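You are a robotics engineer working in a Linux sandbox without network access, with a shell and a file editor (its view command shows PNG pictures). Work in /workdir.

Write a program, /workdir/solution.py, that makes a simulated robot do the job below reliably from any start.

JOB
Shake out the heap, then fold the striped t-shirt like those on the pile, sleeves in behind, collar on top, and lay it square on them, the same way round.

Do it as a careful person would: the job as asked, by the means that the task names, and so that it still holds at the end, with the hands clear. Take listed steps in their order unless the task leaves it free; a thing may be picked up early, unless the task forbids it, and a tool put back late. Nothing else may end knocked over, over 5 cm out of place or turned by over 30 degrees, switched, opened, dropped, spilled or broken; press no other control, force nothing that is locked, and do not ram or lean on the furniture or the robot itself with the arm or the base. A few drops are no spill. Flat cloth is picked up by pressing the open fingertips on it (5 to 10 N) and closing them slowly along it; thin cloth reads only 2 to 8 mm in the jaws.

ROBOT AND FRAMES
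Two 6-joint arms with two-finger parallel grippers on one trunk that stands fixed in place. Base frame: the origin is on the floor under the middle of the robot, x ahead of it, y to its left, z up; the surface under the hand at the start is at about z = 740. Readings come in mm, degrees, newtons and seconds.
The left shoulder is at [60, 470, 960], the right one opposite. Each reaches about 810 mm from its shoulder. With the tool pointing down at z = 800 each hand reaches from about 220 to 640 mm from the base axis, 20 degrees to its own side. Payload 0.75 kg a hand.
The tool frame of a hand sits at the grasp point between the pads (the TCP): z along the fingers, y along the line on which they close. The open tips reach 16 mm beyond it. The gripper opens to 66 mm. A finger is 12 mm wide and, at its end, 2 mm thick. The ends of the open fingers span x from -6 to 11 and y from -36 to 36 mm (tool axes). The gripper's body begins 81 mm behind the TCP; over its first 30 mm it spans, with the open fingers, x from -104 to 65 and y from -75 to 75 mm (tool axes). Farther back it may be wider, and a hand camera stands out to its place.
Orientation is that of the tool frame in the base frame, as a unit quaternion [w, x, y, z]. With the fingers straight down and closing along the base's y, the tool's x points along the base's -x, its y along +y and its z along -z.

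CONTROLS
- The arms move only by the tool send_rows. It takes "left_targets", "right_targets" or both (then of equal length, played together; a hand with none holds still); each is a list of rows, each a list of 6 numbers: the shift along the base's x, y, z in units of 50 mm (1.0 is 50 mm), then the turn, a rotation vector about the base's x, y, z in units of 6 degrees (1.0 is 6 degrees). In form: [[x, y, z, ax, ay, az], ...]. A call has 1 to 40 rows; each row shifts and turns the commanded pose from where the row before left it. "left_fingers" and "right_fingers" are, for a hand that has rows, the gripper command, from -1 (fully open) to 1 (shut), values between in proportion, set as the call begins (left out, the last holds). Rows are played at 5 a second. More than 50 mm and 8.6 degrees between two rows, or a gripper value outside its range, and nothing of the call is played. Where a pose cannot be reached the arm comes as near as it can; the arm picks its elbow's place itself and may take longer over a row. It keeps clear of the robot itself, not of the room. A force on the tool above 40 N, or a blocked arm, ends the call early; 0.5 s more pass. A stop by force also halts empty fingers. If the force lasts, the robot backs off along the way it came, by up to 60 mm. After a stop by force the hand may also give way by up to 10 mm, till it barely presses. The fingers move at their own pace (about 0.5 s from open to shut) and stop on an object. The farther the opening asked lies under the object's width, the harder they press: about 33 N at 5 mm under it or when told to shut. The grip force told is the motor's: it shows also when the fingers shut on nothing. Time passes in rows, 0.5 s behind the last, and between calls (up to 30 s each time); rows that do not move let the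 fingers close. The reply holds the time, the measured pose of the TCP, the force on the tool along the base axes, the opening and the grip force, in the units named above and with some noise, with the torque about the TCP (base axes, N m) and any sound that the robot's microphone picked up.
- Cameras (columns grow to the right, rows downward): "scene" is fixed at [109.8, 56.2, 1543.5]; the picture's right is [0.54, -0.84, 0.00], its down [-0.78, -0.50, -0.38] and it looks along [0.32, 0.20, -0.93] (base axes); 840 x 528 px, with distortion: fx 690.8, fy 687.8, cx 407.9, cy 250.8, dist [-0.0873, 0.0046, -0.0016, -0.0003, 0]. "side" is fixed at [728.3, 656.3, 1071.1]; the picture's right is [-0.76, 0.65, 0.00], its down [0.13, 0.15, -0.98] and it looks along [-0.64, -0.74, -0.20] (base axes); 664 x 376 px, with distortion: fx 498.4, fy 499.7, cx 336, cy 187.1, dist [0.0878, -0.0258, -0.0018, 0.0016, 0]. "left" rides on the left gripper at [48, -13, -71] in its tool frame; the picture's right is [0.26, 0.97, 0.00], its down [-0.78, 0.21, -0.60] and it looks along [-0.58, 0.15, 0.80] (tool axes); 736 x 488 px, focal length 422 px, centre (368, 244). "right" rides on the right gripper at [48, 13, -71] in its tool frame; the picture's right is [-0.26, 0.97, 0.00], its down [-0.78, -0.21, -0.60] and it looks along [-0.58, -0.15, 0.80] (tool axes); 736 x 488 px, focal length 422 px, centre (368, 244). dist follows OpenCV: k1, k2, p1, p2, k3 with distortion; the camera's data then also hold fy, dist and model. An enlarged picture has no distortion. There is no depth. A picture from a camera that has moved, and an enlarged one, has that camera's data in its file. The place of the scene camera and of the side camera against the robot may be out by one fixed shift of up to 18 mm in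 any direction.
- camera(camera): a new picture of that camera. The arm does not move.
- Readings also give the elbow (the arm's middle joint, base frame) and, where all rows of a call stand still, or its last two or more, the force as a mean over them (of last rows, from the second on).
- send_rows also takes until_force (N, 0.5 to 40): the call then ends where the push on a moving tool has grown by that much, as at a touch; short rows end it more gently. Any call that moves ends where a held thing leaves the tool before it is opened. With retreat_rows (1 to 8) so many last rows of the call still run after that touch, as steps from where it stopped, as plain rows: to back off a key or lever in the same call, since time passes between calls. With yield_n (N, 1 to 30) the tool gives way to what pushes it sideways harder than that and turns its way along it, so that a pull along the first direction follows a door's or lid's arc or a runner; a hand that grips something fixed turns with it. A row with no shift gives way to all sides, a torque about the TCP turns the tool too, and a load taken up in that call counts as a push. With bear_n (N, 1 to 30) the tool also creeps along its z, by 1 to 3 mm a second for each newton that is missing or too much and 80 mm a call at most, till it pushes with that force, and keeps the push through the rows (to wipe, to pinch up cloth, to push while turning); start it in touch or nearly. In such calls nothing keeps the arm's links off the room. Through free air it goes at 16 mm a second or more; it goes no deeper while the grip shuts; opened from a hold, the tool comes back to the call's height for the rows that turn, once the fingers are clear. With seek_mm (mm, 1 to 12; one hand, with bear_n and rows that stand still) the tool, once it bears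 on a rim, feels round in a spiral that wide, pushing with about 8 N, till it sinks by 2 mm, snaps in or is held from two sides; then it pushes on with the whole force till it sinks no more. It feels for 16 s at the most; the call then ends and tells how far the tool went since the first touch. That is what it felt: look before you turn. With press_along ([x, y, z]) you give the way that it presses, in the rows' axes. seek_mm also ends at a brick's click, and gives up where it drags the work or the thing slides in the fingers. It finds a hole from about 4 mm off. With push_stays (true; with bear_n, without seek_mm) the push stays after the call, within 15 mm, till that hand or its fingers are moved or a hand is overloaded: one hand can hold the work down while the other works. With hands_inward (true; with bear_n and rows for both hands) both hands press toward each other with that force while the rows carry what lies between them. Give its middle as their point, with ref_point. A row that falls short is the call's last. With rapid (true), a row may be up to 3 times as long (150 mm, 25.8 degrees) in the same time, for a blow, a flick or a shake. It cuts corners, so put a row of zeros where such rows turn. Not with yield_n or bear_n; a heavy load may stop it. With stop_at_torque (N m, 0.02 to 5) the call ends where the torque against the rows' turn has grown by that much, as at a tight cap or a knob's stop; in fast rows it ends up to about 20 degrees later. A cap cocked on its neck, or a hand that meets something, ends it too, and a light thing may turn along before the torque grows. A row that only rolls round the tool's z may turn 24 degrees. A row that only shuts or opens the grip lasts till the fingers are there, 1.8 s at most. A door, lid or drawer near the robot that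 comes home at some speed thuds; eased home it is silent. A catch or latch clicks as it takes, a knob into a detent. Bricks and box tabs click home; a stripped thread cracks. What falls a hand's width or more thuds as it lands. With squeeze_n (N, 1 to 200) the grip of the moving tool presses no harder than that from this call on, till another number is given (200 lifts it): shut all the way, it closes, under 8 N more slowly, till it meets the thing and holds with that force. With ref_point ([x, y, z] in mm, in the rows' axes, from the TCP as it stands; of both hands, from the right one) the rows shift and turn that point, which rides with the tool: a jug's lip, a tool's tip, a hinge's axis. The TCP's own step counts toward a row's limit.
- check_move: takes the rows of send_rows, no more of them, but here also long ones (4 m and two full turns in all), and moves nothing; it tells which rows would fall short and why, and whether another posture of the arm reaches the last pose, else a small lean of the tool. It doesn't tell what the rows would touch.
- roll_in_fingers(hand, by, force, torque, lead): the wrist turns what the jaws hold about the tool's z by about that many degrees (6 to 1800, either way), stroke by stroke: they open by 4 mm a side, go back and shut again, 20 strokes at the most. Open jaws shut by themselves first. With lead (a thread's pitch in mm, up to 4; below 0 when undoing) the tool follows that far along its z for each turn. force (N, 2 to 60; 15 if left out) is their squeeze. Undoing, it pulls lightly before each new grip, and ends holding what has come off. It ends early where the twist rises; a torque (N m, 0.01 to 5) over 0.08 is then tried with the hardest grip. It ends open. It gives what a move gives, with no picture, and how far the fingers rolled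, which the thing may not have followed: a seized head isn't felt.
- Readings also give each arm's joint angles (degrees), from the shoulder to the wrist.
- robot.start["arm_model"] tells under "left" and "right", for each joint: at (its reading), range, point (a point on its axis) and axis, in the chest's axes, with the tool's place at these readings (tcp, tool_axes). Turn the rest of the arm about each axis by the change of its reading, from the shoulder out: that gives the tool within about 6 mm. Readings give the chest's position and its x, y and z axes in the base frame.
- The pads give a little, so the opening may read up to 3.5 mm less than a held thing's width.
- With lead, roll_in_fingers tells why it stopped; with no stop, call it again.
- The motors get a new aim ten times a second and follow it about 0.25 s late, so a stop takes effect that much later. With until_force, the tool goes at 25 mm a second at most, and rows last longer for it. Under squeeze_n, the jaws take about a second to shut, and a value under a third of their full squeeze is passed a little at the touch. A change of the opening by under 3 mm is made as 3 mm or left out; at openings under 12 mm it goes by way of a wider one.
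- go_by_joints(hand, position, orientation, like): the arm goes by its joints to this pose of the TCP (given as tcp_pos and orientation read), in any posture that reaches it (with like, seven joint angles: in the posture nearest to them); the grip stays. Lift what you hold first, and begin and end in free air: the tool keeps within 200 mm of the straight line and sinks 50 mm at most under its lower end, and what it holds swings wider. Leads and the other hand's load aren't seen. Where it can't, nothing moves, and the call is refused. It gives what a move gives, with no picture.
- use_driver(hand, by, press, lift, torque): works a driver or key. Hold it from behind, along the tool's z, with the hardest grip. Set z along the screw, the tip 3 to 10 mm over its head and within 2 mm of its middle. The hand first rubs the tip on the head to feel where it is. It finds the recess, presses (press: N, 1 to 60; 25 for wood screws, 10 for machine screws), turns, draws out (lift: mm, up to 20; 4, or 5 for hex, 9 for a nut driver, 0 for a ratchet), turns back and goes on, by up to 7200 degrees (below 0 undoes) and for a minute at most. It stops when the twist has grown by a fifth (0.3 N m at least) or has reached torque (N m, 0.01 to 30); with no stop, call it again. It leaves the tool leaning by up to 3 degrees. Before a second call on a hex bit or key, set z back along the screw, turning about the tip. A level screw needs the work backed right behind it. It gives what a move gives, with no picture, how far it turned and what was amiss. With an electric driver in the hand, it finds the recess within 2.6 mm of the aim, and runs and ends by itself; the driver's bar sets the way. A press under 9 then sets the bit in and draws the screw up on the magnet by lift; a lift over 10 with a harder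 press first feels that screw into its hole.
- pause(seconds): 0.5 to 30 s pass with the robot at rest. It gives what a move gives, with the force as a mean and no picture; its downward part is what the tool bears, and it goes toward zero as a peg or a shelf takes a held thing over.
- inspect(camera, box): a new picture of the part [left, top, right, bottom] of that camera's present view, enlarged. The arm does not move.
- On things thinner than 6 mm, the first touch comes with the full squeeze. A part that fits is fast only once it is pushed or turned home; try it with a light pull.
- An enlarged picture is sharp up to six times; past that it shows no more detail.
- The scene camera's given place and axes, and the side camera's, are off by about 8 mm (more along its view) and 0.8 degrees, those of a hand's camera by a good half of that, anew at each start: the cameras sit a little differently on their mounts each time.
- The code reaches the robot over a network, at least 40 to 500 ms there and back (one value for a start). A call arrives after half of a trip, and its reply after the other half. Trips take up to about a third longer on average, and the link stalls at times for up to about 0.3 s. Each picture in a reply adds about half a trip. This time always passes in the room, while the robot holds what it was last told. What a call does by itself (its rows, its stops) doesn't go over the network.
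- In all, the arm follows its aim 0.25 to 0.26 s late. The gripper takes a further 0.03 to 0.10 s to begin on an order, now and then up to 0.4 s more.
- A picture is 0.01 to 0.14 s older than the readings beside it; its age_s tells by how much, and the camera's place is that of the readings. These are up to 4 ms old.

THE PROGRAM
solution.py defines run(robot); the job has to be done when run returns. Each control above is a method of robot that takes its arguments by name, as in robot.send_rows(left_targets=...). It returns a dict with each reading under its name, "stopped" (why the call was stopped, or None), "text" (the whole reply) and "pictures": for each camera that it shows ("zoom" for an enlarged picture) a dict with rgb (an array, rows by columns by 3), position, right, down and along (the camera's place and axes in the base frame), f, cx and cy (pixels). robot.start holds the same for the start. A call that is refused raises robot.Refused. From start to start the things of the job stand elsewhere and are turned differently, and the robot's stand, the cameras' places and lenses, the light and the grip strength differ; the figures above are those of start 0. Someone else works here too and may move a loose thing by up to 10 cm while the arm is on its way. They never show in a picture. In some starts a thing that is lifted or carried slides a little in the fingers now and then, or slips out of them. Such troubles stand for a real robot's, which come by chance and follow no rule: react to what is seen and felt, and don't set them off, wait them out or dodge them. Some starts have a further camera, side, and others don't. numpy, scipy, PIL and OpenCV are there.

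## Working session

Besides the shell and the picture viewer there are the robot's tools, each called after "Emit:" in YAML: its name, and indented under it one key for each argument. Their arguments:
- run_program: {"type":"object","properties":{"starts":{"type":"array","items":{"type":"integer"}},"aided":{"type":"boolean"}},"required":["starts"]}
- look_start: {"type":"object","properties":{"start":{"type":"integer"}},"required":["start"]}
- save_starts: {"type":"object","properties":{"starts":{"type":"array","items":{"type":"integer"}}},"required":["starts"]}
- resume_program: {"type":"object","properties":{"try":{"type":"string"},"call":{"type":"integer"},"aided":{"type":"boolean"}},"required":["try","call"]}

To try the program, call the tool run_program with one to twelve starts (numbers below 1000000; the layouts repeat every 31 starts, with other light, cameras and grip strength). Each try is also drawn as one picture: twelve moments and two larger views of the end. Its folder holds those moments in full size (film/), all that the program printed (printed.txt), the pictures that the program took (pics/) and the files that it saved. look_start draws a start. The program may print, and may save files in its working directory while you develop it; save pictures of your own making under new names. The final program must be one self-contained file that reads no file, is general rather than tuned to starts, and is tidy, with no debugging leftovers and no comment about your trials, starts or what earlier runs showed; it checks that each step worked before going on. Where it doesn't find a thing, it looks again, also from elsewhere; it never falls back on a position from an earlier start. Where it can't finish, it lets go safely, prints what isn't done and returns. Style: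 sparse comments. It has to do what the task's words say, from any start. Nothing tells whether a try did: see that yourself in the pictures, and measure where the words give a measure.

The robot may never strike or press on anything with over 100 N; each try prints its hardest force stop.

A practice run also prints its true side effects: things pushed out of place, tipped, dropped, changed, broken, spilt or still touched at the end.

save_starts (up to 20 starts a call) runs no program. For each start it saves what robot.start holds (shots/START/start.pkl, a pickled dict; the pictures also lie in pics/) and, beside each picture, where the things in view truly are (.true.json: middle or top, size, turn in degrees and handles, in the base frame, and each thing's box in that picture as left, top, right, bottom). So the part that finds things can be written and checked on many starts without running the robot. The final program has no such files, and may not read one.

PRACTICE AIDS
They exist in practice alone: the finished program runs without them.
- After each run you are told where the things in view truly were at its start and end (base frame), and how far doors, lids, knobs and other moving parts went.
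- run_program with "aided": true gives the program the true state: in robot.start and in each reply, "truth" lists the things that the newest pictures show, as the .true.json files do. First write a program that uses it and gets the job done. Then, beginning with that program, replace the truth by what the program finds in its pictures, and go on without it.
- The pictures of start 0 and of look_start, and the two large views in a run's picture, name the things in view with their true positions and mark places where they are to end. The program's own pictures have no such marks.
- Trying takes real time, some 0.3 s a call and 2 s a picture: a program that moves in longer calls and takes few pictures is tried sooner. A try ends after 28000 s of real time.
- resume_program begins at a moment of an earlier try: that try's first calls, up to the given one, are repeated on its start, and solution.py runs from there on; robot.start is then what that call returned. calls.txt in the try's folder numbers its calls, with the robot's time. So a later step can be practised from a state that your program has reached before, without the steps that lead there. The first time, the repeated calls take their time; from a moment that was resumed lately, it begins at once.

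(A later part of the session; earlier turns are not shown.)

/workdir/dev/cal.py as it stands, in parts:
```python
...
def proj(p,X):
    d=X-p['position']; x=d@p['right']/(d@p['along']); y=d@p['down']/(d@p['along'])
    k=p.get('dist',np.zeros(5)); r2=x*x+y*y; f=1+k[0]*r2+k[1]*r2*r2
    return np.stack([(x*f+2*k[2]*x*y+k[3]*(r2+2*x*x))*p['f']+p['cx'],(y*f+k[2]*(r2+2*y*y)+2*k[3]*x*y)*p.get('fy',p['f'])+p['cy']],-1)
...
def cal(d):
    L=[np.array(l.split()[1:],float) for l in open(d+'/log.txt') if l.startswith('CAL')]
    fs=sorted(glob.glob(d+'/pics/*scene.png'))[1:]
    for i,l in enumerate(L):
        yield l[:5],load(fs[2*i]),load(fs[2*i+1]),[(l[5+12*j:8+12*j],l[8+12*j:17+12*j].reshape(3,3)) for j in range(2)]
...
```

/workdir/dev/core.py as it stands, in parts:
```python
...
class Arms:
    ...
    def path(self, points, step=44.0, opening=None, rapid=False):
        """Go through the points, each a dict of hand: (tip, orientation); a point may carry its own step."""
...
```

```bash
cd /workdir; python3 - <<'E'
import sys; sys.path.insert(0,'/workdir/dev')
from cal import *
off={5:(19,-1),21:(6,6),22:(-8,3),28:(7,-23),6:(8,2)}
rows=[]
for s in (5,22):
    par,a,b,H=list(cal(f'runs/013_start{s}'))[1]; row=[]
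    o=np.array([*off[s],0.])
    for im in (a,b):
        c=proj(b,np.array([280,0,840.])+o); I=cv2.resize(cv2.getRectSubPix(im['rgb'],(480,480),tuple(map(float,c))),None,fx=1.5,fy=1.5)
        I=np.clip((I/255.)**0.6*255,0,255).astype('u1')
        for t,R in H:
            for q in ([0,0,16],[0,33,16],[0,-33,16],[0,0,-81],[0,75,-81],[0,-75,-81],[-104,0,-100]):
                u=(proj(b,t+R@(np.array(q)-[0,0,16])+o)-c)*1.5+359.5; cv2.drawMarker(I,tuple(int(round(v)) for v in u),(255,0,0),0,7)
        row.append(I[...,::-1])
    rows.append(np.hstack(row))
cv2.imwrite('view/a.jpg',np.vstack(rows)[::1])
E
```

```text
(no output)
```

View /workdir/view/a.jpg

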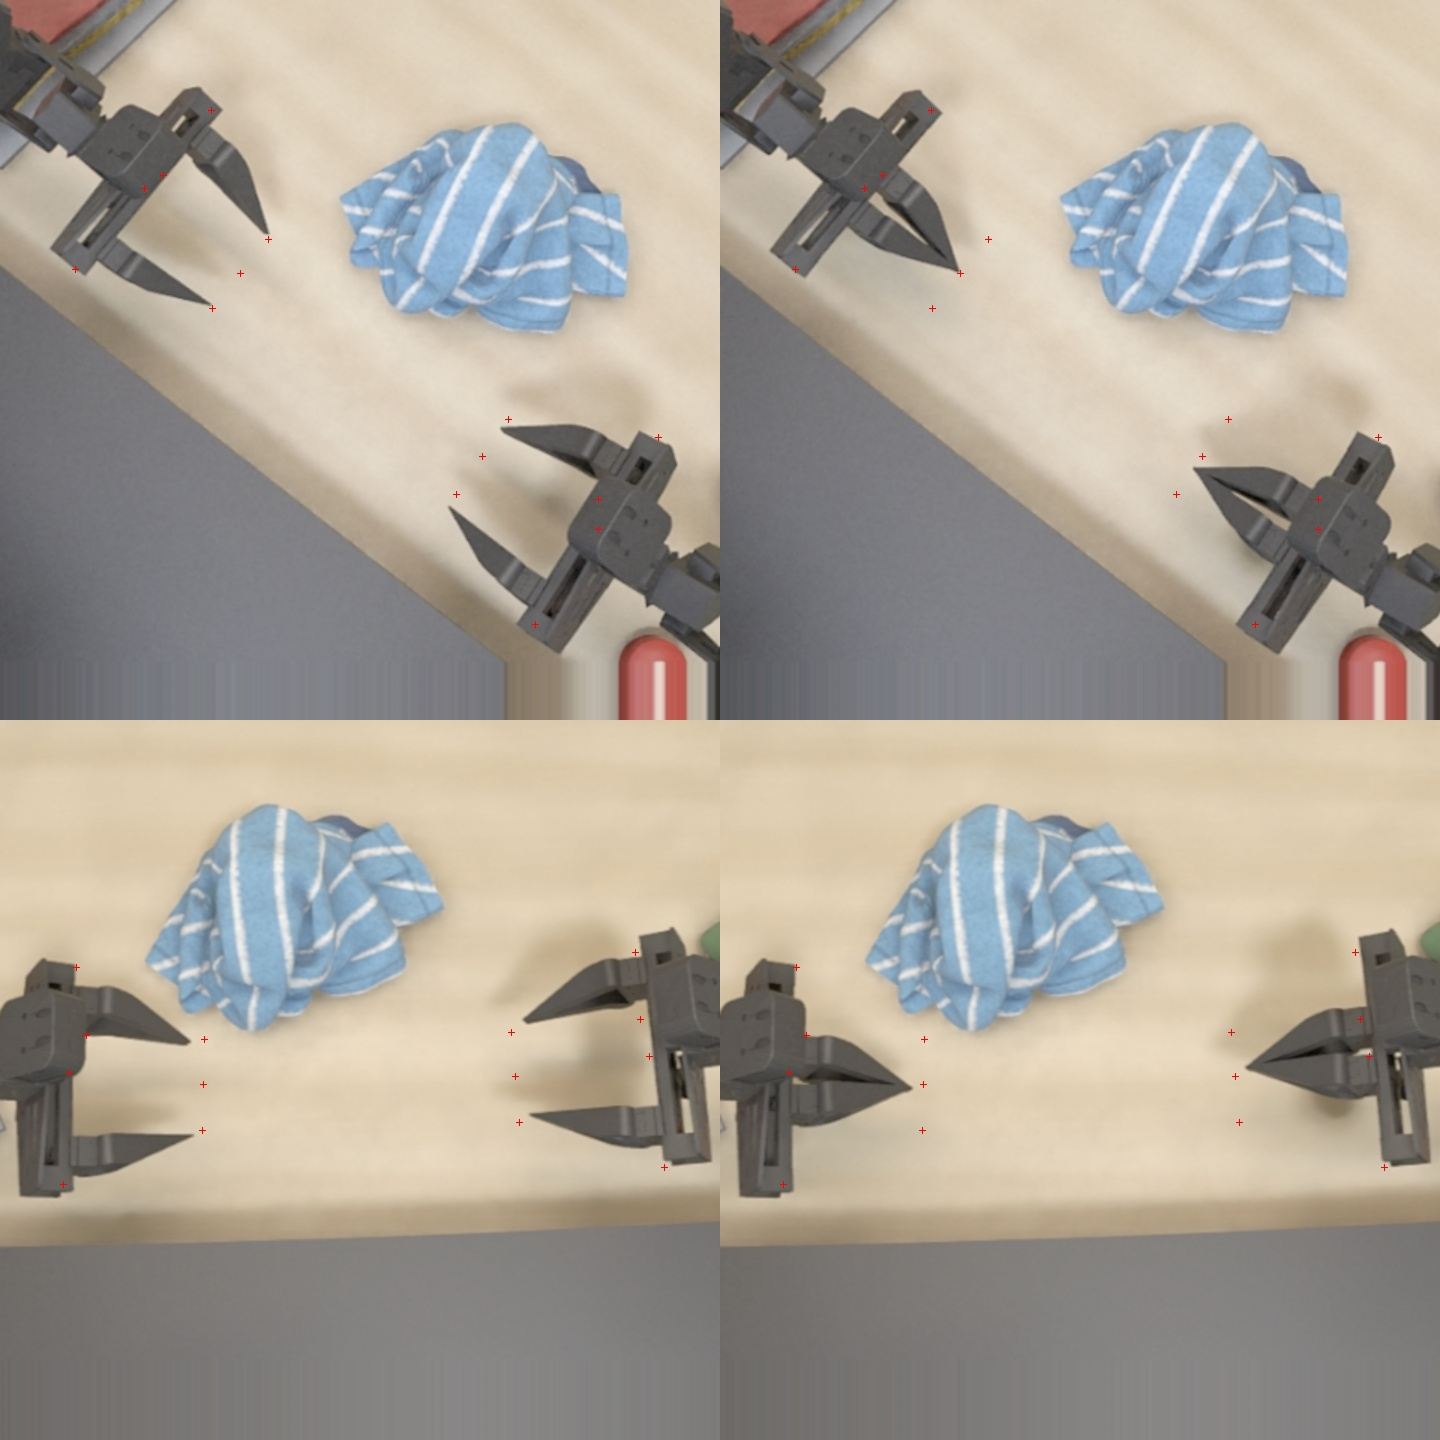

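```bash
cd /workdir; cat dev/core.py; cat dev/e7.py
```

```text
"""Shake out the striped t-shirt, fold it and lay it on the pile.

Lengths are mm and angles degrees, in the base frame. A pose is that of the fingertips.
"""
import time  #D
import cv2
import numpy as np
from scipy.optimize import least_squares, minimize
from scipy.spatial.transform import Rotation

TABLE = 740.0
HANDS = ("left", "right")
SIDE = {"left": 1.0, "right": -1.0}
UP = np.array([0.0, 0.0, 1.0])
TIP = 16.0
JAW = 66.0
np.set_printoptions(suppress=True, precision=0, linewidth=200)  #D
LOG = open("log.txt", "w")  #D
def log(*a): print(*a, file=LOG, flush=True)  #D
def truth(reply, name): return next((t for t in reply.get("truth") or [] if name in t["name"]), None)  #D


class Trouble(Exception):
    """A step did not work."""


def unit(v):
    return np.asarray(v, float) / (np.linalg.norm(v) + 1e-12)


def heading(v):
    return float(np.degrees(np.arctan2(v[1], v[0])))


def way(angle):
    return np.array([np.cos(np.radians(angle)), np.sin(np.radians(angle)), 0.0])


def wrap(angle, span=360.0):
    return (angle + span / 2) % span - span / 2


def turned(rotvec):
    return cv2.Rodrigues(np.asarray(rotvec, float))[0]


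def turn_between(start, end):
    return Rotation.from_matrix(end @ start.T).as_rotvec()


class Frame:
    """A place and a heading on a level surface; call it with (ahead, left, up)."""

    def __init__(self, origin, angle, z=TABLE):
        self.origin = np.array([origin[0], origin[1], z], float)
        self.angle = float(angle)
        self.ahead, self.left = way(angle), way(angle + 90)

    def __call__(self, ahead=0.0, left=0.0, up=0.0):
        return self.origin + self.ahead * ahead + self.left * left + UP * up

    def local(self, points):
        return (np.asarray(points)[..., :2] - self.origin[:2]) @ np.array([self.ahead[:2], self.left[:2]]).T

    def __repr__(self): return f"({self.origin[0]:.0f},{self.origin[1]:.0f} @{self.angle:.1f})"  #D


def tool(yaw=0.0, lean=0.0, toward=None):
    """The tool pointing down, turned by yaw, its tip leaning toward a heading (by default the yaw)."""
    axis = way((yaw if toward is None else toward) - 90)
    return turned(axis * np.radians(lean)) @ turned(UP * np.radians(yaw)) @ np.diag([-1.0, 1.0, -1.0])


def shoulder(hand):
    return np.array([60.0, 470.0 * SIDE[hand], 960.0])


def margin(hand, tip, rot):
    """About how far a pose lies inside the arm's reach."""
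    upper_arm, forearm, wrist_to_tip = 305.9, 300.0, 215.7
    wrist = tip - rot[:, 2] * wrist_to_tip - shoulder(hand)
    out, dist = np.hypot(wrist[0], wrist[1]), np.linalg.norm(wrist)
    if dist > 604:
        return 604 - dist
    cosine = (upper_arm ** 2 + dist ** 2 - forearm ** 2) / (2 * upper_arm * dist)
    tilt = np.arctan2(out, wrist[2]) - np.arccos(np.clip(cosine, -1, 1))
    elbow = upper_arm * (np.sin(tilt) * unit([wrist[0], wrist[1], 0]) + np.cos(tilt) * UP)
    bend = np.degrees(np.arccos(np.clip(unit(wrist - elbow) @ rot[:, 2], -1, 1)))
    return min(604 - dist, (81.3 - np.degrees(tilt)) * 2, (126 - bend) * 3, out - 70)


def within_reach(hand, tip, rot, need=12.0):
    """The orientation, tipped away from the shoulder as far as reaching the point needs."""
    away = unit(tip - shoulder(hand))
    axis = unit(np.cross(rot[:, 2], away))
    most = np.arccos(np.clip(rot[:, 2] @ away, -1, 1))
    tries = (turned(axis * angle) @ rot for angle in np.arange(0, most, 0.015))
    return next((r for r in tries if margin(hand, tip, r) >= need), turned(axis * most) @ rot)


def level_grip(hand, tip, yaw, lean=0.0, slack=30, need=22.0):
    """The (yaw, lean) nearest to the wanted ones that reaches the point with both fingertips level."""
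    options = [(yaw + off, tilt) for off in range(-slack, slack + 1, 5) for tilt in range(-32, 33, 2)]
    return min(options, key=lambda o: abs(o[0] - yaw) * 1.2 + abs(o[1] - lean)
               + 30 * max(0.0, need - margin(hand, tip, tool(*o))))


class Arms:
    def __init__(self, robot):
        self.robot = robot
        self.last = robot.start
        self.aim = {h: self.pose(h) for h in HANDS}
        self.t0 = time.time()  #D

    def pose(self, hand):
        w, x, y, z = self.last[hand + "_orientation"]
        rot = Rotation.from_quat([x, y, z, w]).as_matrix()
        return np.array(self.last[hand + "_tcp_pos"], float) + rot[:, 2] * TIP, rot

    def width(self, hand):
        return self.last[hand + "_gripper_width"]

    def _between(self, start, end, step, turn):
        """Reachable poses on the straight way between two sets of poses."""
        spin = {h: turn_between(start[h][1], end[h][1]) for h in end}
        count = max(max(np.linalg.norm(end[h][0] - start[h][0]) / step, np.degrees(np.linalg.norm(spin[h])) / turn)
                    for h in end)
        count = max(1, int(np.ceil(count - 1e-6)))
        for k in range(1, count + 1):
            yield {h: (start[h][0] + (end[h][0] - start[h][0]) * k / count, turned(spin[h] * k / count) @ start[h][1])
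                   for h in end}

    def path(self, points, step=44.0, opening=None, rapid=False):
        """Go through the points, each a dict of hand: (tip, orientation); a point may carry its own step."""
        hands = [h for h in HANDS if any(h in p for p in points)]
        turn = 24.0 if rapid else 8.0
        rows = {h: [] for h in hands}
        wanted = {h: self.aim[h] for h in hands}
        for point in points:
            goal = {h: point.get(h, wanted[h]) for h in hands}
            pace = point.get("step", step)
            for poses in self._between(wanted, goal, pace, turn):
                poses = {h: (tip, within_reach(h, tip, rot)) for h, (tip, rot) in poses.items()}
                for row in list(self._between(dict(self.aim), poses, pace, turn)):
                    for h, (tip, rot) in row.items():
                        shift = tip - rot[:, 2] * TIP - self.aim[h][0] + self.aim[h][1][:, 2] * TIP
                        rows[h].append([*shift / 50, *np.degrees(turn_between(self.aim[h][1], rot)) / 6])
                        self.aim[h] = (tip, rot)
            wanted = goal
        extra = {"rapid": True} if rapid else {}
        if opening is not None:
            extra.update({h + "_fingers": 1 - 2 * opening / JAW for h in hands})
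        for first in range(0, len(rows[hands[0]]), 40):
            self._send({h: rows[h][first:first + 40] for h in hands}, **extra)

    def move(self, poses, **how):
        self.path([poses], **how)

    def _send(self, rows, **extra):
        self.last = self.robot.send_rows(**{h + "_targets": r for h, r in rows.items()}, **extra)
        if self.last["stopped"] or "out of reach" in self.last["text"]:
            self.say("!!")  #D
            for h in rows:
                self.aim[h] = self.pose(h)
            raise Trouble(f"a move was cut short ({self.last['stopped'] or 'out of reach'})")

    def fingers(self, hands, opening):
        self._send({h: [[0] * 6] for h in hands}, **{h + "_fingers": 1 - 2 * opening / JAW for h in hands})

    def wait(self, hands, rows):
        self._send({h: [[0] * 6] * rows for h in hands})

    def shifted(self, hands, by):
        return {h: (self.aim[h][0] + by, self.aim[h][1]) for h in hands}

    def say(self, tag=""):  #D
        r = self.last  #D
        log(f"{tag} t={r['t']} real={time.time()-self.t0:.0f}", *[f"{h[0]}:{self.pose(h)[0]} e{self.pose(h)[0]-self.aim[h][0]} F{np.array(r[h+'_ft_force'])} w{r[h+'_gripper_width']}" for h in HANDS])  #D
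        extra = [l[:170] for l in r['text'].split('\n') if not l.startswith(('t:', 'left_', 'right_', 'chest', 'left joints', 'right joints', 'stops so'))]  #D
        if extra: log('   ', extra)  #D
        s = truth(r, 'striped')  #D
        if s: log('    hem', *np.array(s['own_corners'][:2]), 'slv', *np.array(s['own_corners'][2:]), 'neck', np.array(s['neck']), s['lies_open'], s['top_z'])  #D


def snap(b, *cams):
    for c in cams:
        b.last = dict(b.last, truth=b.robot.camera(camera=c).get('truth'))


def aside(b, hands=HANDS):
    b.move({h: (np.array([380, 340 * SIDE[h], 1050.]), tool()) for h in hands})


def look(b, tag):
    aside(b); snap(b, 'scene'); b.say(tag)


def pinch(b, grips, opening=40, hover=60):
    at = lambda z: {h: (p * [1, 1, 0] + UP * (TABLE + z), tool(*g)) for h, (p, g) in grips.items()}
    b.path([at(hover), at(11), dict(at(-7), step=10)], opening=opening); b.say('press')
    b.fingers(grips, 0); b.say('shut')


def release(b, hands, opening=30, rise=70):
    b.fingers(hands, opening)
    b.move(b.shifted(hands, UP * rise))


def pair(F, s, w, z, yaw, lean=25, toward=60):
    return {h: (F(s, w * SIDE[h], z), tool(F.angle - yaw * SIDE[h], lean, F.angle - toward * SIDE[h])) for h in HANDS}


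def shake(b, top, depth, times):
    top = {h: (p, within_reach(h, p, r)) for h, (p, r) in top.items()}
    low = {h: (p - UP * depth, r) for h, (p, r) in top.items()}
    b.path([low, low, top, top] * times, step=148, rapid=True)


def flat(p):
    return np.array([p[0], p[1], TABLE], float)


def under(b, F, h, v0, v1, a0=398, a1=58):
    k = SIDE[h]; o = HANDS[h == 'left']
    P = {h: F(-a1, v1 * k), o: F(-a0, v0 * k)}
    G = {g: level_grip(g, P[g], F.angle) for g in HANDS}; log('grips', G)
    pinch(b, {g: (P[g], G[g]) for g in HANDS}, opening=34)
    pts = [(-60, 70), (-145, 140), (-125, 105), (-55, 42), (-8, 18)]
    b.path([{g: (P[g] + F.left * k * w + UP * z, tool(G[g][0], 22, F.angle - 90 * k) if i > 1 else tool(*G[g])) for g in HANDS} for i, (w, z) in enumerate(pts)], step=30); b.say('under')
    release(b, HANDS, 22)
    aside(b)


def pile_pose(b):
    b.move({'left': (np.array([300, 700, 1050.]), tool())}); snap(b, 'scene')
    t = truth(b.last, 'red t')
    if not t:
        b.move({'left': (np.array([250, 450, 1100.]), tool())}); snap(b, 'left'); t = truth(b.last, 'red t')
    log('pile', t['centre'], t['yaw'] + 90)
    return Frame(t['centre'], t['yaw'] + 90)


def push(b, A, B, k, rho=105):
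    h = 'left'
    c0, a0, c1, a1 = A.origin, A.angle, B.origin, B.angle
    turn = np.radians(a1 - a0); d = c1 - c0
    n = way(heading(d) - (a0 + a1) / 2)
    s = (rho ** 2 * turn / np.linalg.norm(d) + k * 107.5 * n[0]) / n[1]
    log('push offset', s); s = np.clip(s, max(-85, 305 - min(c0[0], c1[0])), 85)
    def at(f, gap=0, dz=0):
        a = a0 + (a1 - a0) * f
        c = c0 + (way(heading(d) + (f - 1) * (a1 - a0) / 2) * np.linalg.norm(d) * (np.sin(f * turn / 2) / np.sin(turn / 2) if abs(turn) > 1e-3 else f))
        return {h: (c + way(a) * s + way(a + 90) * k * (107.5 + 6 + gap) + UP * (dz - 2), tool(a - 90, 25, a - 90 * k))}
    b.path([at(0, 40, 130), at(0, 22, 20), dict(at(0, 22), step=10)], opening=66); b.say('down')
    b.path([at(0)] + [at(f) for f in np.linspace(0, 1, 5)[1:]], step=20); b.say('pushed')
    b.path([at(1, 25, 10), at(1, 45, 140)])


def grab(b, F, a, w, yaw, lean, slack=10):
    P = {h: F(-a, w * SIDE[h]) for h in HANDS}
    G = {h: level_grip(h, P[h], F.angle - yaw * SIDE[h], lean, slack) for h in HANDS}; log('grips', G)
    pinch(b, {h: (P[h], G[h]) for h in HANDS})


def run(robot):
    try:
        work(robot)
    except Exception:
        import traceback; log(traceback.format_exc()); print('EXC')


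def work(robot):
    b = Arms(robot)
    s = truth(robot.start, 'striped')
    A, B, c = flat(s['own_corners'][2]), flat(s['own_corners'][3]), flat(s['centre'])
    V, kind, v0, v1, w, a1 = {
        445: (0, 'S2', 86, 86, 70, 42), 454: (1, 'S2d', 86, 86, 70, 42), 412: (2, 'S2', 72, 86, 70, 42), 376: (3, 'S2d', 72, 86, 62, 42),
        441: (0, 'S2', 78, 86, 76, 50), 371: (1, 'S2d', 78, 86, 76, 35), 472: (2, 'S2x', 78, 86, 68, 42), 483: (3, 'S2y', 78, 86, 68, 42),
        421: (0, 'S1', 82, 82, 58, 0), 437: (1, 'S2', 60, 86, 70, 42), 453: (2, 'S3', 86, 86, 70, 42), 456: (3, 'S2d', 78, 82, 66, 55)}[int(round(c[0]))]
    log('variant', V, kind, v0, v1, w, a1)
    A = A + unit(c - A) * 14; B = B + unit(c - B) * 10
    pinch(b, {'left': (B, level_grip('left', B, -90 + wrap(heading(B - c) + 90, 180), 20, 45)), 'right': (A, level_grip('right', A, 90 + wrap(heading(A - c) - 90, 180), 20, 60))}, hover=130)
    O = Frame([0, 0], 0, 0)
    hang = lambda x, z, lean=25: pair(O, x, 205, z, 90, lean)
    b.path([b.shifted(HANDS, UP * 100), hang(430, 1190)]); b.say('high')
    shake(b, hang(430, 1190), 140, 2)
    b.path([hang(262, 1070), hang(262, 1010), hang(520, 772, 10)]); b.say('laid')
    release(b, HANDS, 50)
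    look(b, 'first')
    s = truth(b.last, 'striped')
    H = {'left': flat(s['own_corners'][0]), 'right': flat(s['own_corners'][1])}
    F = Frame((H['left'] + H['right']) / 2, heading(H['left'] - H['right']) - 90)
    P = {h: H[h] + F.ahead * 18 - F.left * SIDE[h] * 22 for h in HANDS}
    pinch(b, {h: (P[h], level_grip(h, P[h], F.angle)) for h in HANDS})
    hem = lambda x, z, lean=30, **k: dict(pair(O, x, 132, z, 15, lean, 30), **k)
    b.path([hem(330, 900, 15), hem(450, 1260)]); b.say('high')
    if V == 0:
        shake(b, hem(450, 1260), 100, 1)
        b.path([hem(640, 1230)]); snap(b, 'side')
        b.path([hem(640, 1160), hem(275, 800, 10), hem(228, 762, 0)])
    elif V == 1:
        b.move(hem(600, 1255)); shake(b, hem(600, 1255), 90, 2)
        b.path([hem(640, 1200, step=12)]); b.wait(HANDS, 5); snap(b, 'side')
        b.path([hem(640, 1155), hem(275, 800, 10), hem(228, 762, 0)], step=25)
    elif V == 2:
        shake(b, hem(450, 1260), 100, 2)
        b.path([hem(620, 1200, step=20)]); b.wait(HANDS, 5); snap(b, 'side')
        b.path([hem(640, 1130), hem(600, 1070), hem(275, 790, 10), hem(228, 762, 0)], step=35)
    else:
        shake(b, hem(450, 1260), 100, 1); snap(b, 'side')
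        b.path([hem(560, 1200), hem(640, 1165), hem(275, 800, 10), hem(228, 762, 0)])
    b.say('laid')
    release(b, HANDS, 35)
    look(b, 'second')
    s = truth(b.last, 'striped')
    neck = flat(s['neck']); u = unit(neck - (flat(s['own_corners'][0]) + flat(s['own_corners'][1])) / 2)
    F = Frame(neck + u * 17, heading(u)); log('frame', F)
    if kind == 'S3':
        grab(b, F, 222, 125, 90, 10)
        b.path([pair(F, d - 222, 127, z, 90, 18, 35) for d, z in [(60, 80), (185, 215), (165, 170), (35, 50), (-22, 18)]], step=35)
        release(b, HANDS, 24); look(b, 'crossed'); F = Frame(F(-35), F.angle)
        for h in HANDS:
            under(b, F, h, v0, v1, 205, 40)
    else:
        for h in HANDS:
            under(b, F, h, v0, v1)
    snap(b, 'scene'); b.say('strip')
    s = truth(b.last, 'striped'); F = Frame(flat(s['neck']) + u * 17, F.angle); log('frame', F)
    home = pile_pose(b)
    push(b, home, Frame([335, F(-300)[1] + 224], 0), 1)
    T = pile_pose(b); T = Frame(T.origin, T.angle, 811)
    if kind == 'S1':
        grab(b, F, 222, w, 90, 30)
        b.path([pair(F, s, w + 2, z, 90, 32, 75) for s, z in [(-160, 90), (-85, 320)]], step=35); snap(b, 'side')
        b.path([pair(T, s, w + 2, z, 90, 32, 70) for s, z in [(125, 250), (118, 205), (0, 85), (-98, 22)]], step=35)
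    else:
        yaw = {'S2x': 80, 'S2y': 20}.get(kind, 45)
        grab(b, F, a1, w, yaw, 30, 20)
        L = 425 - a1 - 5; e = 114 - a1; r = 228 - a1
        at = lambda G, s, z: pair(G, s, w + 2, z, yaw, 30, 65)
        if kind == 'S3':
            b.path([at(F, -70, 100), at(F, -180, 290)], step=40); snap(b, 'side')
            b.path([at(T, s, z) for s, z in [(-120, 225), (-118, 180), (20, 70), (e + 6, 24)]], step=35)
        else:
            b.path([at(F, -85, 100), at(F, -225, 490)], step=40); snap(b, 'side')
            s0 = -114 + (L - r - 10)
            b.path([at(T, s0, L + 35)], step=25); b.wait(HANDS, 4); snap(b, 'side')
            b.path([at(T, s0, L - 5), at(T, -114, r + 5)], step=30); snap(b, 'side')
            if kind == 'S2d':
                b.path([at(T, -108, r - 15), at(T, e - 25, 48), at(T, e + 8, 30), at(T, e, 20)], step=30)
            else:
                b.path([at(T, -60, r - 8), at(T, 15, r * 0.7), at(T, e, 58), at(T, e + 4, 24)], step=30)
    b.say('placed')
    release(b, HANDS, 24)
    b.move({'right': (np.array([300, -400, 1100.]), tool())})
    b.move({'left': (np.array([300, 700, 1050.]), tool())}); snap(b, 'side', 'scene'); b.say('bundle')
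    push(b, Frame(T.origin, T.angle), home, -1)
    b.move({'left': (np.array([300, 760, 1050.]), tool())}); snap(b, 'scene')
```

```bash
cd /workdir; cat dev/fake.py; cat dev/show.py; cat dev/cal.py; ls dev runs | head -150
```

```text
"""Kinematic dry run: catches exceptions and refused rows, prints reach margins, lean near the table, hand gaps."""
import pickle, json, sys, numpy as np, importlib.util, os
from scipy.spatial.transform import Rotation as Rot
os.chdir('/tmp')
spec=importlib.util.spec_from_file_location('sol','/workdir/solution.py'); sol=importlib.util.module_from_spec(spec); spec.loader.exec_module(sol)
qm=lambda q:Rot.from_quat([q[1],q[2],q[3],q[0]]).as_matrix()
BOX=np.array([[x,y,z] for x in(-104,-50,0,65) for y in (-75,0,75) for z in (-81,-111)]+[[0,0,z] for z in (16,-30,-160,-200)])
class R:
    class Refused(Exception): pass
    def __init__(s,n,truths):
        s.start=pickle.load(open(f'/workdir/shots/{n}/start.pkl','rb'))
        s.start['truth']=json.load(open(f'/workdir/shots/{n}/pics/000_scene.true.json'))['things']
        s.st=dict(s.start); s.truths=truths; s.n=0; s.k=0
    def camera(s,camera):
        if camera=='scene' and s.k<len(s.truths):
            s.st['truth']=[dict(sol.truth(s.start,'striped'),**s.truths[s.k])]; s.k+=1
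        return {k:s.st[k] for k in ('truth','pictures','text','stopped')}
    def inspect(s,**k): return dict(s.st)
    def send_rows(s,**k):
        st=dict(s.st); s.n+=1
        P={h:(np.array(st[h+'_tcp_pos']),qm(st[h+'_orientation'])) for h in sol.HANDS}
        n=max(len(k.get(h+'_targets',[])) for h in sol.HANDS); assert n<=40
        worst=(1e9,); low=(1e9,); gap=1e9
        for i in range(n):
            for h in sol.HANDS:
                rows=k.get(h+'_targets')
                if not rows: continue
                r=np.array(rows[i]); lim=3 if k.get('rapid') else 1; p,Rm=P[h]
                assert np.linalg.norm(r[:3])<=lim+1e-6 and np.linalg.norm(r[3:])*6<=8.6*lim,r
                p=p+r[:3]*50; Rm=Rot.from_rotvec(r[3:]*6,degrees=True).as_matrix()@Rm; P[h]=p,Rm
                worst=min(worst,(sol.margin(h,p+Rm[:,2]*16,Rm),h,tuple(p.round())))
                low=min(low,((p+BOX[:24]@Rm.T)[:,2].min(),h,round(np.degrees(np.arccos(min(1,-Rm[2,2]))))))
            A,B=[p+BOX@Rm.T for p,Rm in P.values()]; gap=min(gap,np.linalg.norm(A[:,None]-B,axis=2).min())
        if worst[0]<8 or low[0]<752 or gap<30: print('call',s.n,'margin',round(worst[0]),worst[1],[int(v) for v in worst[2]],'low',round(low[0]),low[1:],'gap',round(gap))
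        for h,(p,Rm) in P.items():
            q=Rot.from_matrix(Rm).as_quat(); st[h+'_tcp_pos']=list(p); st[h+'_orientation']=[q[3],*q[:3]]
        st['t']+=n*0.2+0.6
        s.st=st; return st
it=[0]
def pp(b):
    it[0]+=1; b.move({'left':(np.array([300,700,1050.]),sol.tool(0))}); return sol.Frame([380,440],-5) if it[0]%2 else sol.Frame([335,226],3)
sol.pile_pose=pp
if __name__=='__main__':
  for n in map(int,sys.argv[1:]):
    r=R(n,[dict(own_corners=[[262,150,741],[255,-140,741],[520,-200,741],[520,200,741]],neck=[440,0,741]),dict(own_corners=[[212,150,741],[212,-150,741],[520,-220,741],[520,220,741]],neck=[620,0,741])])
    it[0]=0; sol.run(r); print(n,'calls',r.n,'t',round(r.st['t']))
"""show.py run width [pattern]: one row per start, scene pictures rectified to a top view."""
import sys,glob,json,cv2,numpy as np,os
run,w=sys.argv[1],int(sys.argv[2]); cams=sys.argv[3].split(',') if len(sys.argv)>3 else ['scene','side']
sel=eval(sys.argv[4]) if len(sys.argv)>4 else slice(None)
def proj(p,X):
    d=X-p['position']; x=d@p['right']/(d@p['along']); y=d@p['down']/(d@p['along'])
    k=p.get('dist',np.zeros(5)); r2=x*x+y*y; f=1+k[0]*r2+k[1]*r2*r2
    return np.stack([(x*f+2*k[2]*x*y+k[3]*(r2+2*x*x))*p['f']+p['cx'],(y*f+k[2]*(r2+2*y*y)+2*k[3]*x*y)*p.get('fy',p['f'])+p['cy']],-1)
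Y0,Y1=(eval(os.environ['YR']) if 'YR' in os.environ else (280,-280))
rows=[]
for d in ([f"runs/{run}_start{s}" for s in os.environ["S"].split(",")] if "S" in os.environ else sorted(glob.glob(f"runs/{run}*"))):
    ims=[]
    fs=[f for f in sorted(glob.glob(d+'/pics/*.png')) if f[:-4].split('_')[-1] in cams and not os.path.basename(f).startswith('000')]
    for f in fs[sel]:
        im=cv2.imread(f); p={k:np.array(v) for k,v in json.load(open(f[:-4]+'.json')).items()}
        h=int(w*540/(Y0-Y1))
        if f.endswith('scene.png'):
            X,Y=np.meshgrid(np.linspace(700,160,h),np.linspace(Y0,Y1,w),indexing='ij')
            uv=proj(p,np.stack([X,Y,X*0+745],-1)).astype('f4'); im=cv2.remap(im,uv[...,0],uv[...,1],cv2.INTER_AREA)
            im=np.clip(im*(200/np.percentile(im,95)),0,255).astype('u1')
        else:
            H,W=im.shape[:2]; 
            if f.endswith('side.png'):
                hsv=cv2.cvtColor(im,cv2.COLOR_BGR2HSV); m=(hsv[...,0]>85)&(hsv[...,0]<115)&(hsv[...,1]>60)&(hsv[...,2]>50)
                cx=int(np.median(np.nonzero(m)[1])) if m.any() else W//2; cw=min(W,int(H*w/h)); x0=np.clip(cx-cw//2,0,W-cw); im=im[:,x0:x0+cw]
            im=cv2.resize(im,(w,h),interpolation=cv2.INTER_AREA)
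        lab=d.split('start')[1]+':'+os.path.basename(f)[:3]
        cv2.putText(im,lab,(2,12),0,0.4,(0,0,0),3);cv2.putText(im,lab,(2,12),0,0.4,(255,255,255),1)
        ims.append(im)
    if ims: rows.append(np.hstack(ims))
W=max(r.shape[1] for r in rows)
rows=[np.pad(r,((0,2),(0,W-r.shape[1]),(0,0))) for r in rows]
k=int(os.environ.get('PER',1))
while len(rows)%k: rows.append(rows[0]*0)
cv2.imwrite('view/m.jpg',np.vstack([np.hstack(rows[i:i+k]) for i in range(0,len(rows),k)]),[cv2.IMWRITE_JPEG_QUALITY,88])
import sys,glob,json,cv2,numpy as np
sys.path.insert(0,'dev')
def proj(p,X):
    d=X-p['position']; x=d@p['right']/(d@p['along']); y=d@p['down']/(d@p['along'])
    k=p.get('dist',np.zeros(5)); r2=x*x+y*y; f=1+k[0]*r2+k[1]*r2*r2
    return np.stack([(x*f+2*k[2]*x*y+k[3]*(r2+2*x*x))*p['f']+p['cx'],(y*f+k[2]*(r2+2*y*y)+2*k[3]*x*y)*p.get('fy',p['f'])+p['cy']],-1)
def load(f):
    p={k:np.array(v) for k,v in json.load(open(f[:-4]+'.json')).items()}; p['rgb']=cv2.imread(f)[...,::-1].copy(); return p
def cal(d):
    L=[np.array(l.split()[1:],float) for l in open(d+'/log.txt') if l.startswith('CAL')]
    fs=sorted(glob.glob(d+'/pics/*scene.png'))[1:]
    for i,l in enumerate(L):
        yield l[:5],load(fs[2*i]),load(fs[2*i+1]),[(l[5+12*j:8+12*j],l[8+12*j:17+12*j].reshape(3,3)) for j in range(2)]
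if __name__=='__main__':
    rows=[]
    for s in (5,21,28,6):
        row=[]
        for par,a,b,H in cal(f'runs/013_start{s}'):
            for t,R in H:
                uv=proj(b,t); im=cv2.getRectSubPix(b['rgb'],(70,70),tuple(map(float,uv))); im=cv2.resize(im,(105,105),interpolation=cv2.INTER_CUBIC)
                cv2.drawMarker(im,(52,52),(255,0,0),0,7); row.append(im[...,::-1])
        rows.append(np.hstack(row))
    cv2.imwrite('view/a.png',np.vstack(rows))
dev:
base.py
cal.py
cal2.py
core.py
cov.py
e2.py
e3.py
e4.py
e5.py
e6.py
e7.py
e8.py
fake.py
heap.py
lay.py
mont.py
plate.py
prim.py
prim2.py
sheet.py
show.py
tiperr.py
vis0.py
vis1.py
vis2.py

runs:
003_start0
004_start21
005_start17
005_start20
005_start21
005_start5
006_start10
006_start17
006_start20
006_start21
006_start27
006_start28
006_start5
006_start9
007_start1
007_start10
007_start20
007_start21
007_start27
007_start9
008_start10
008_start13
008_start17
008_start20
008_start21
008_start22
008_start27
008_start28
008_start5
008_start6
008_start8
008_start9
009_start15
009_start21
009_start27
009_start28
009_start6
010_start10
010_start13
010_start2
010_start20
010_start21
010_start22
010_start27
010_start28
010_start5
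010_start6
010_start8
010_start9
011_start10
011_start13
011_start2
011_start20
011_start21
011_start22
011_start27
011_start28
011_start5
011_start6
011_start8
011_start9
012_start10
012_start13
012_start2
012_start20
012_start21
012_start22
012_start27
012_start28
012_start5
012_start6
012_start8
012_start9
013_start21
013_start22
013_start28
013_start5
013_start6
```

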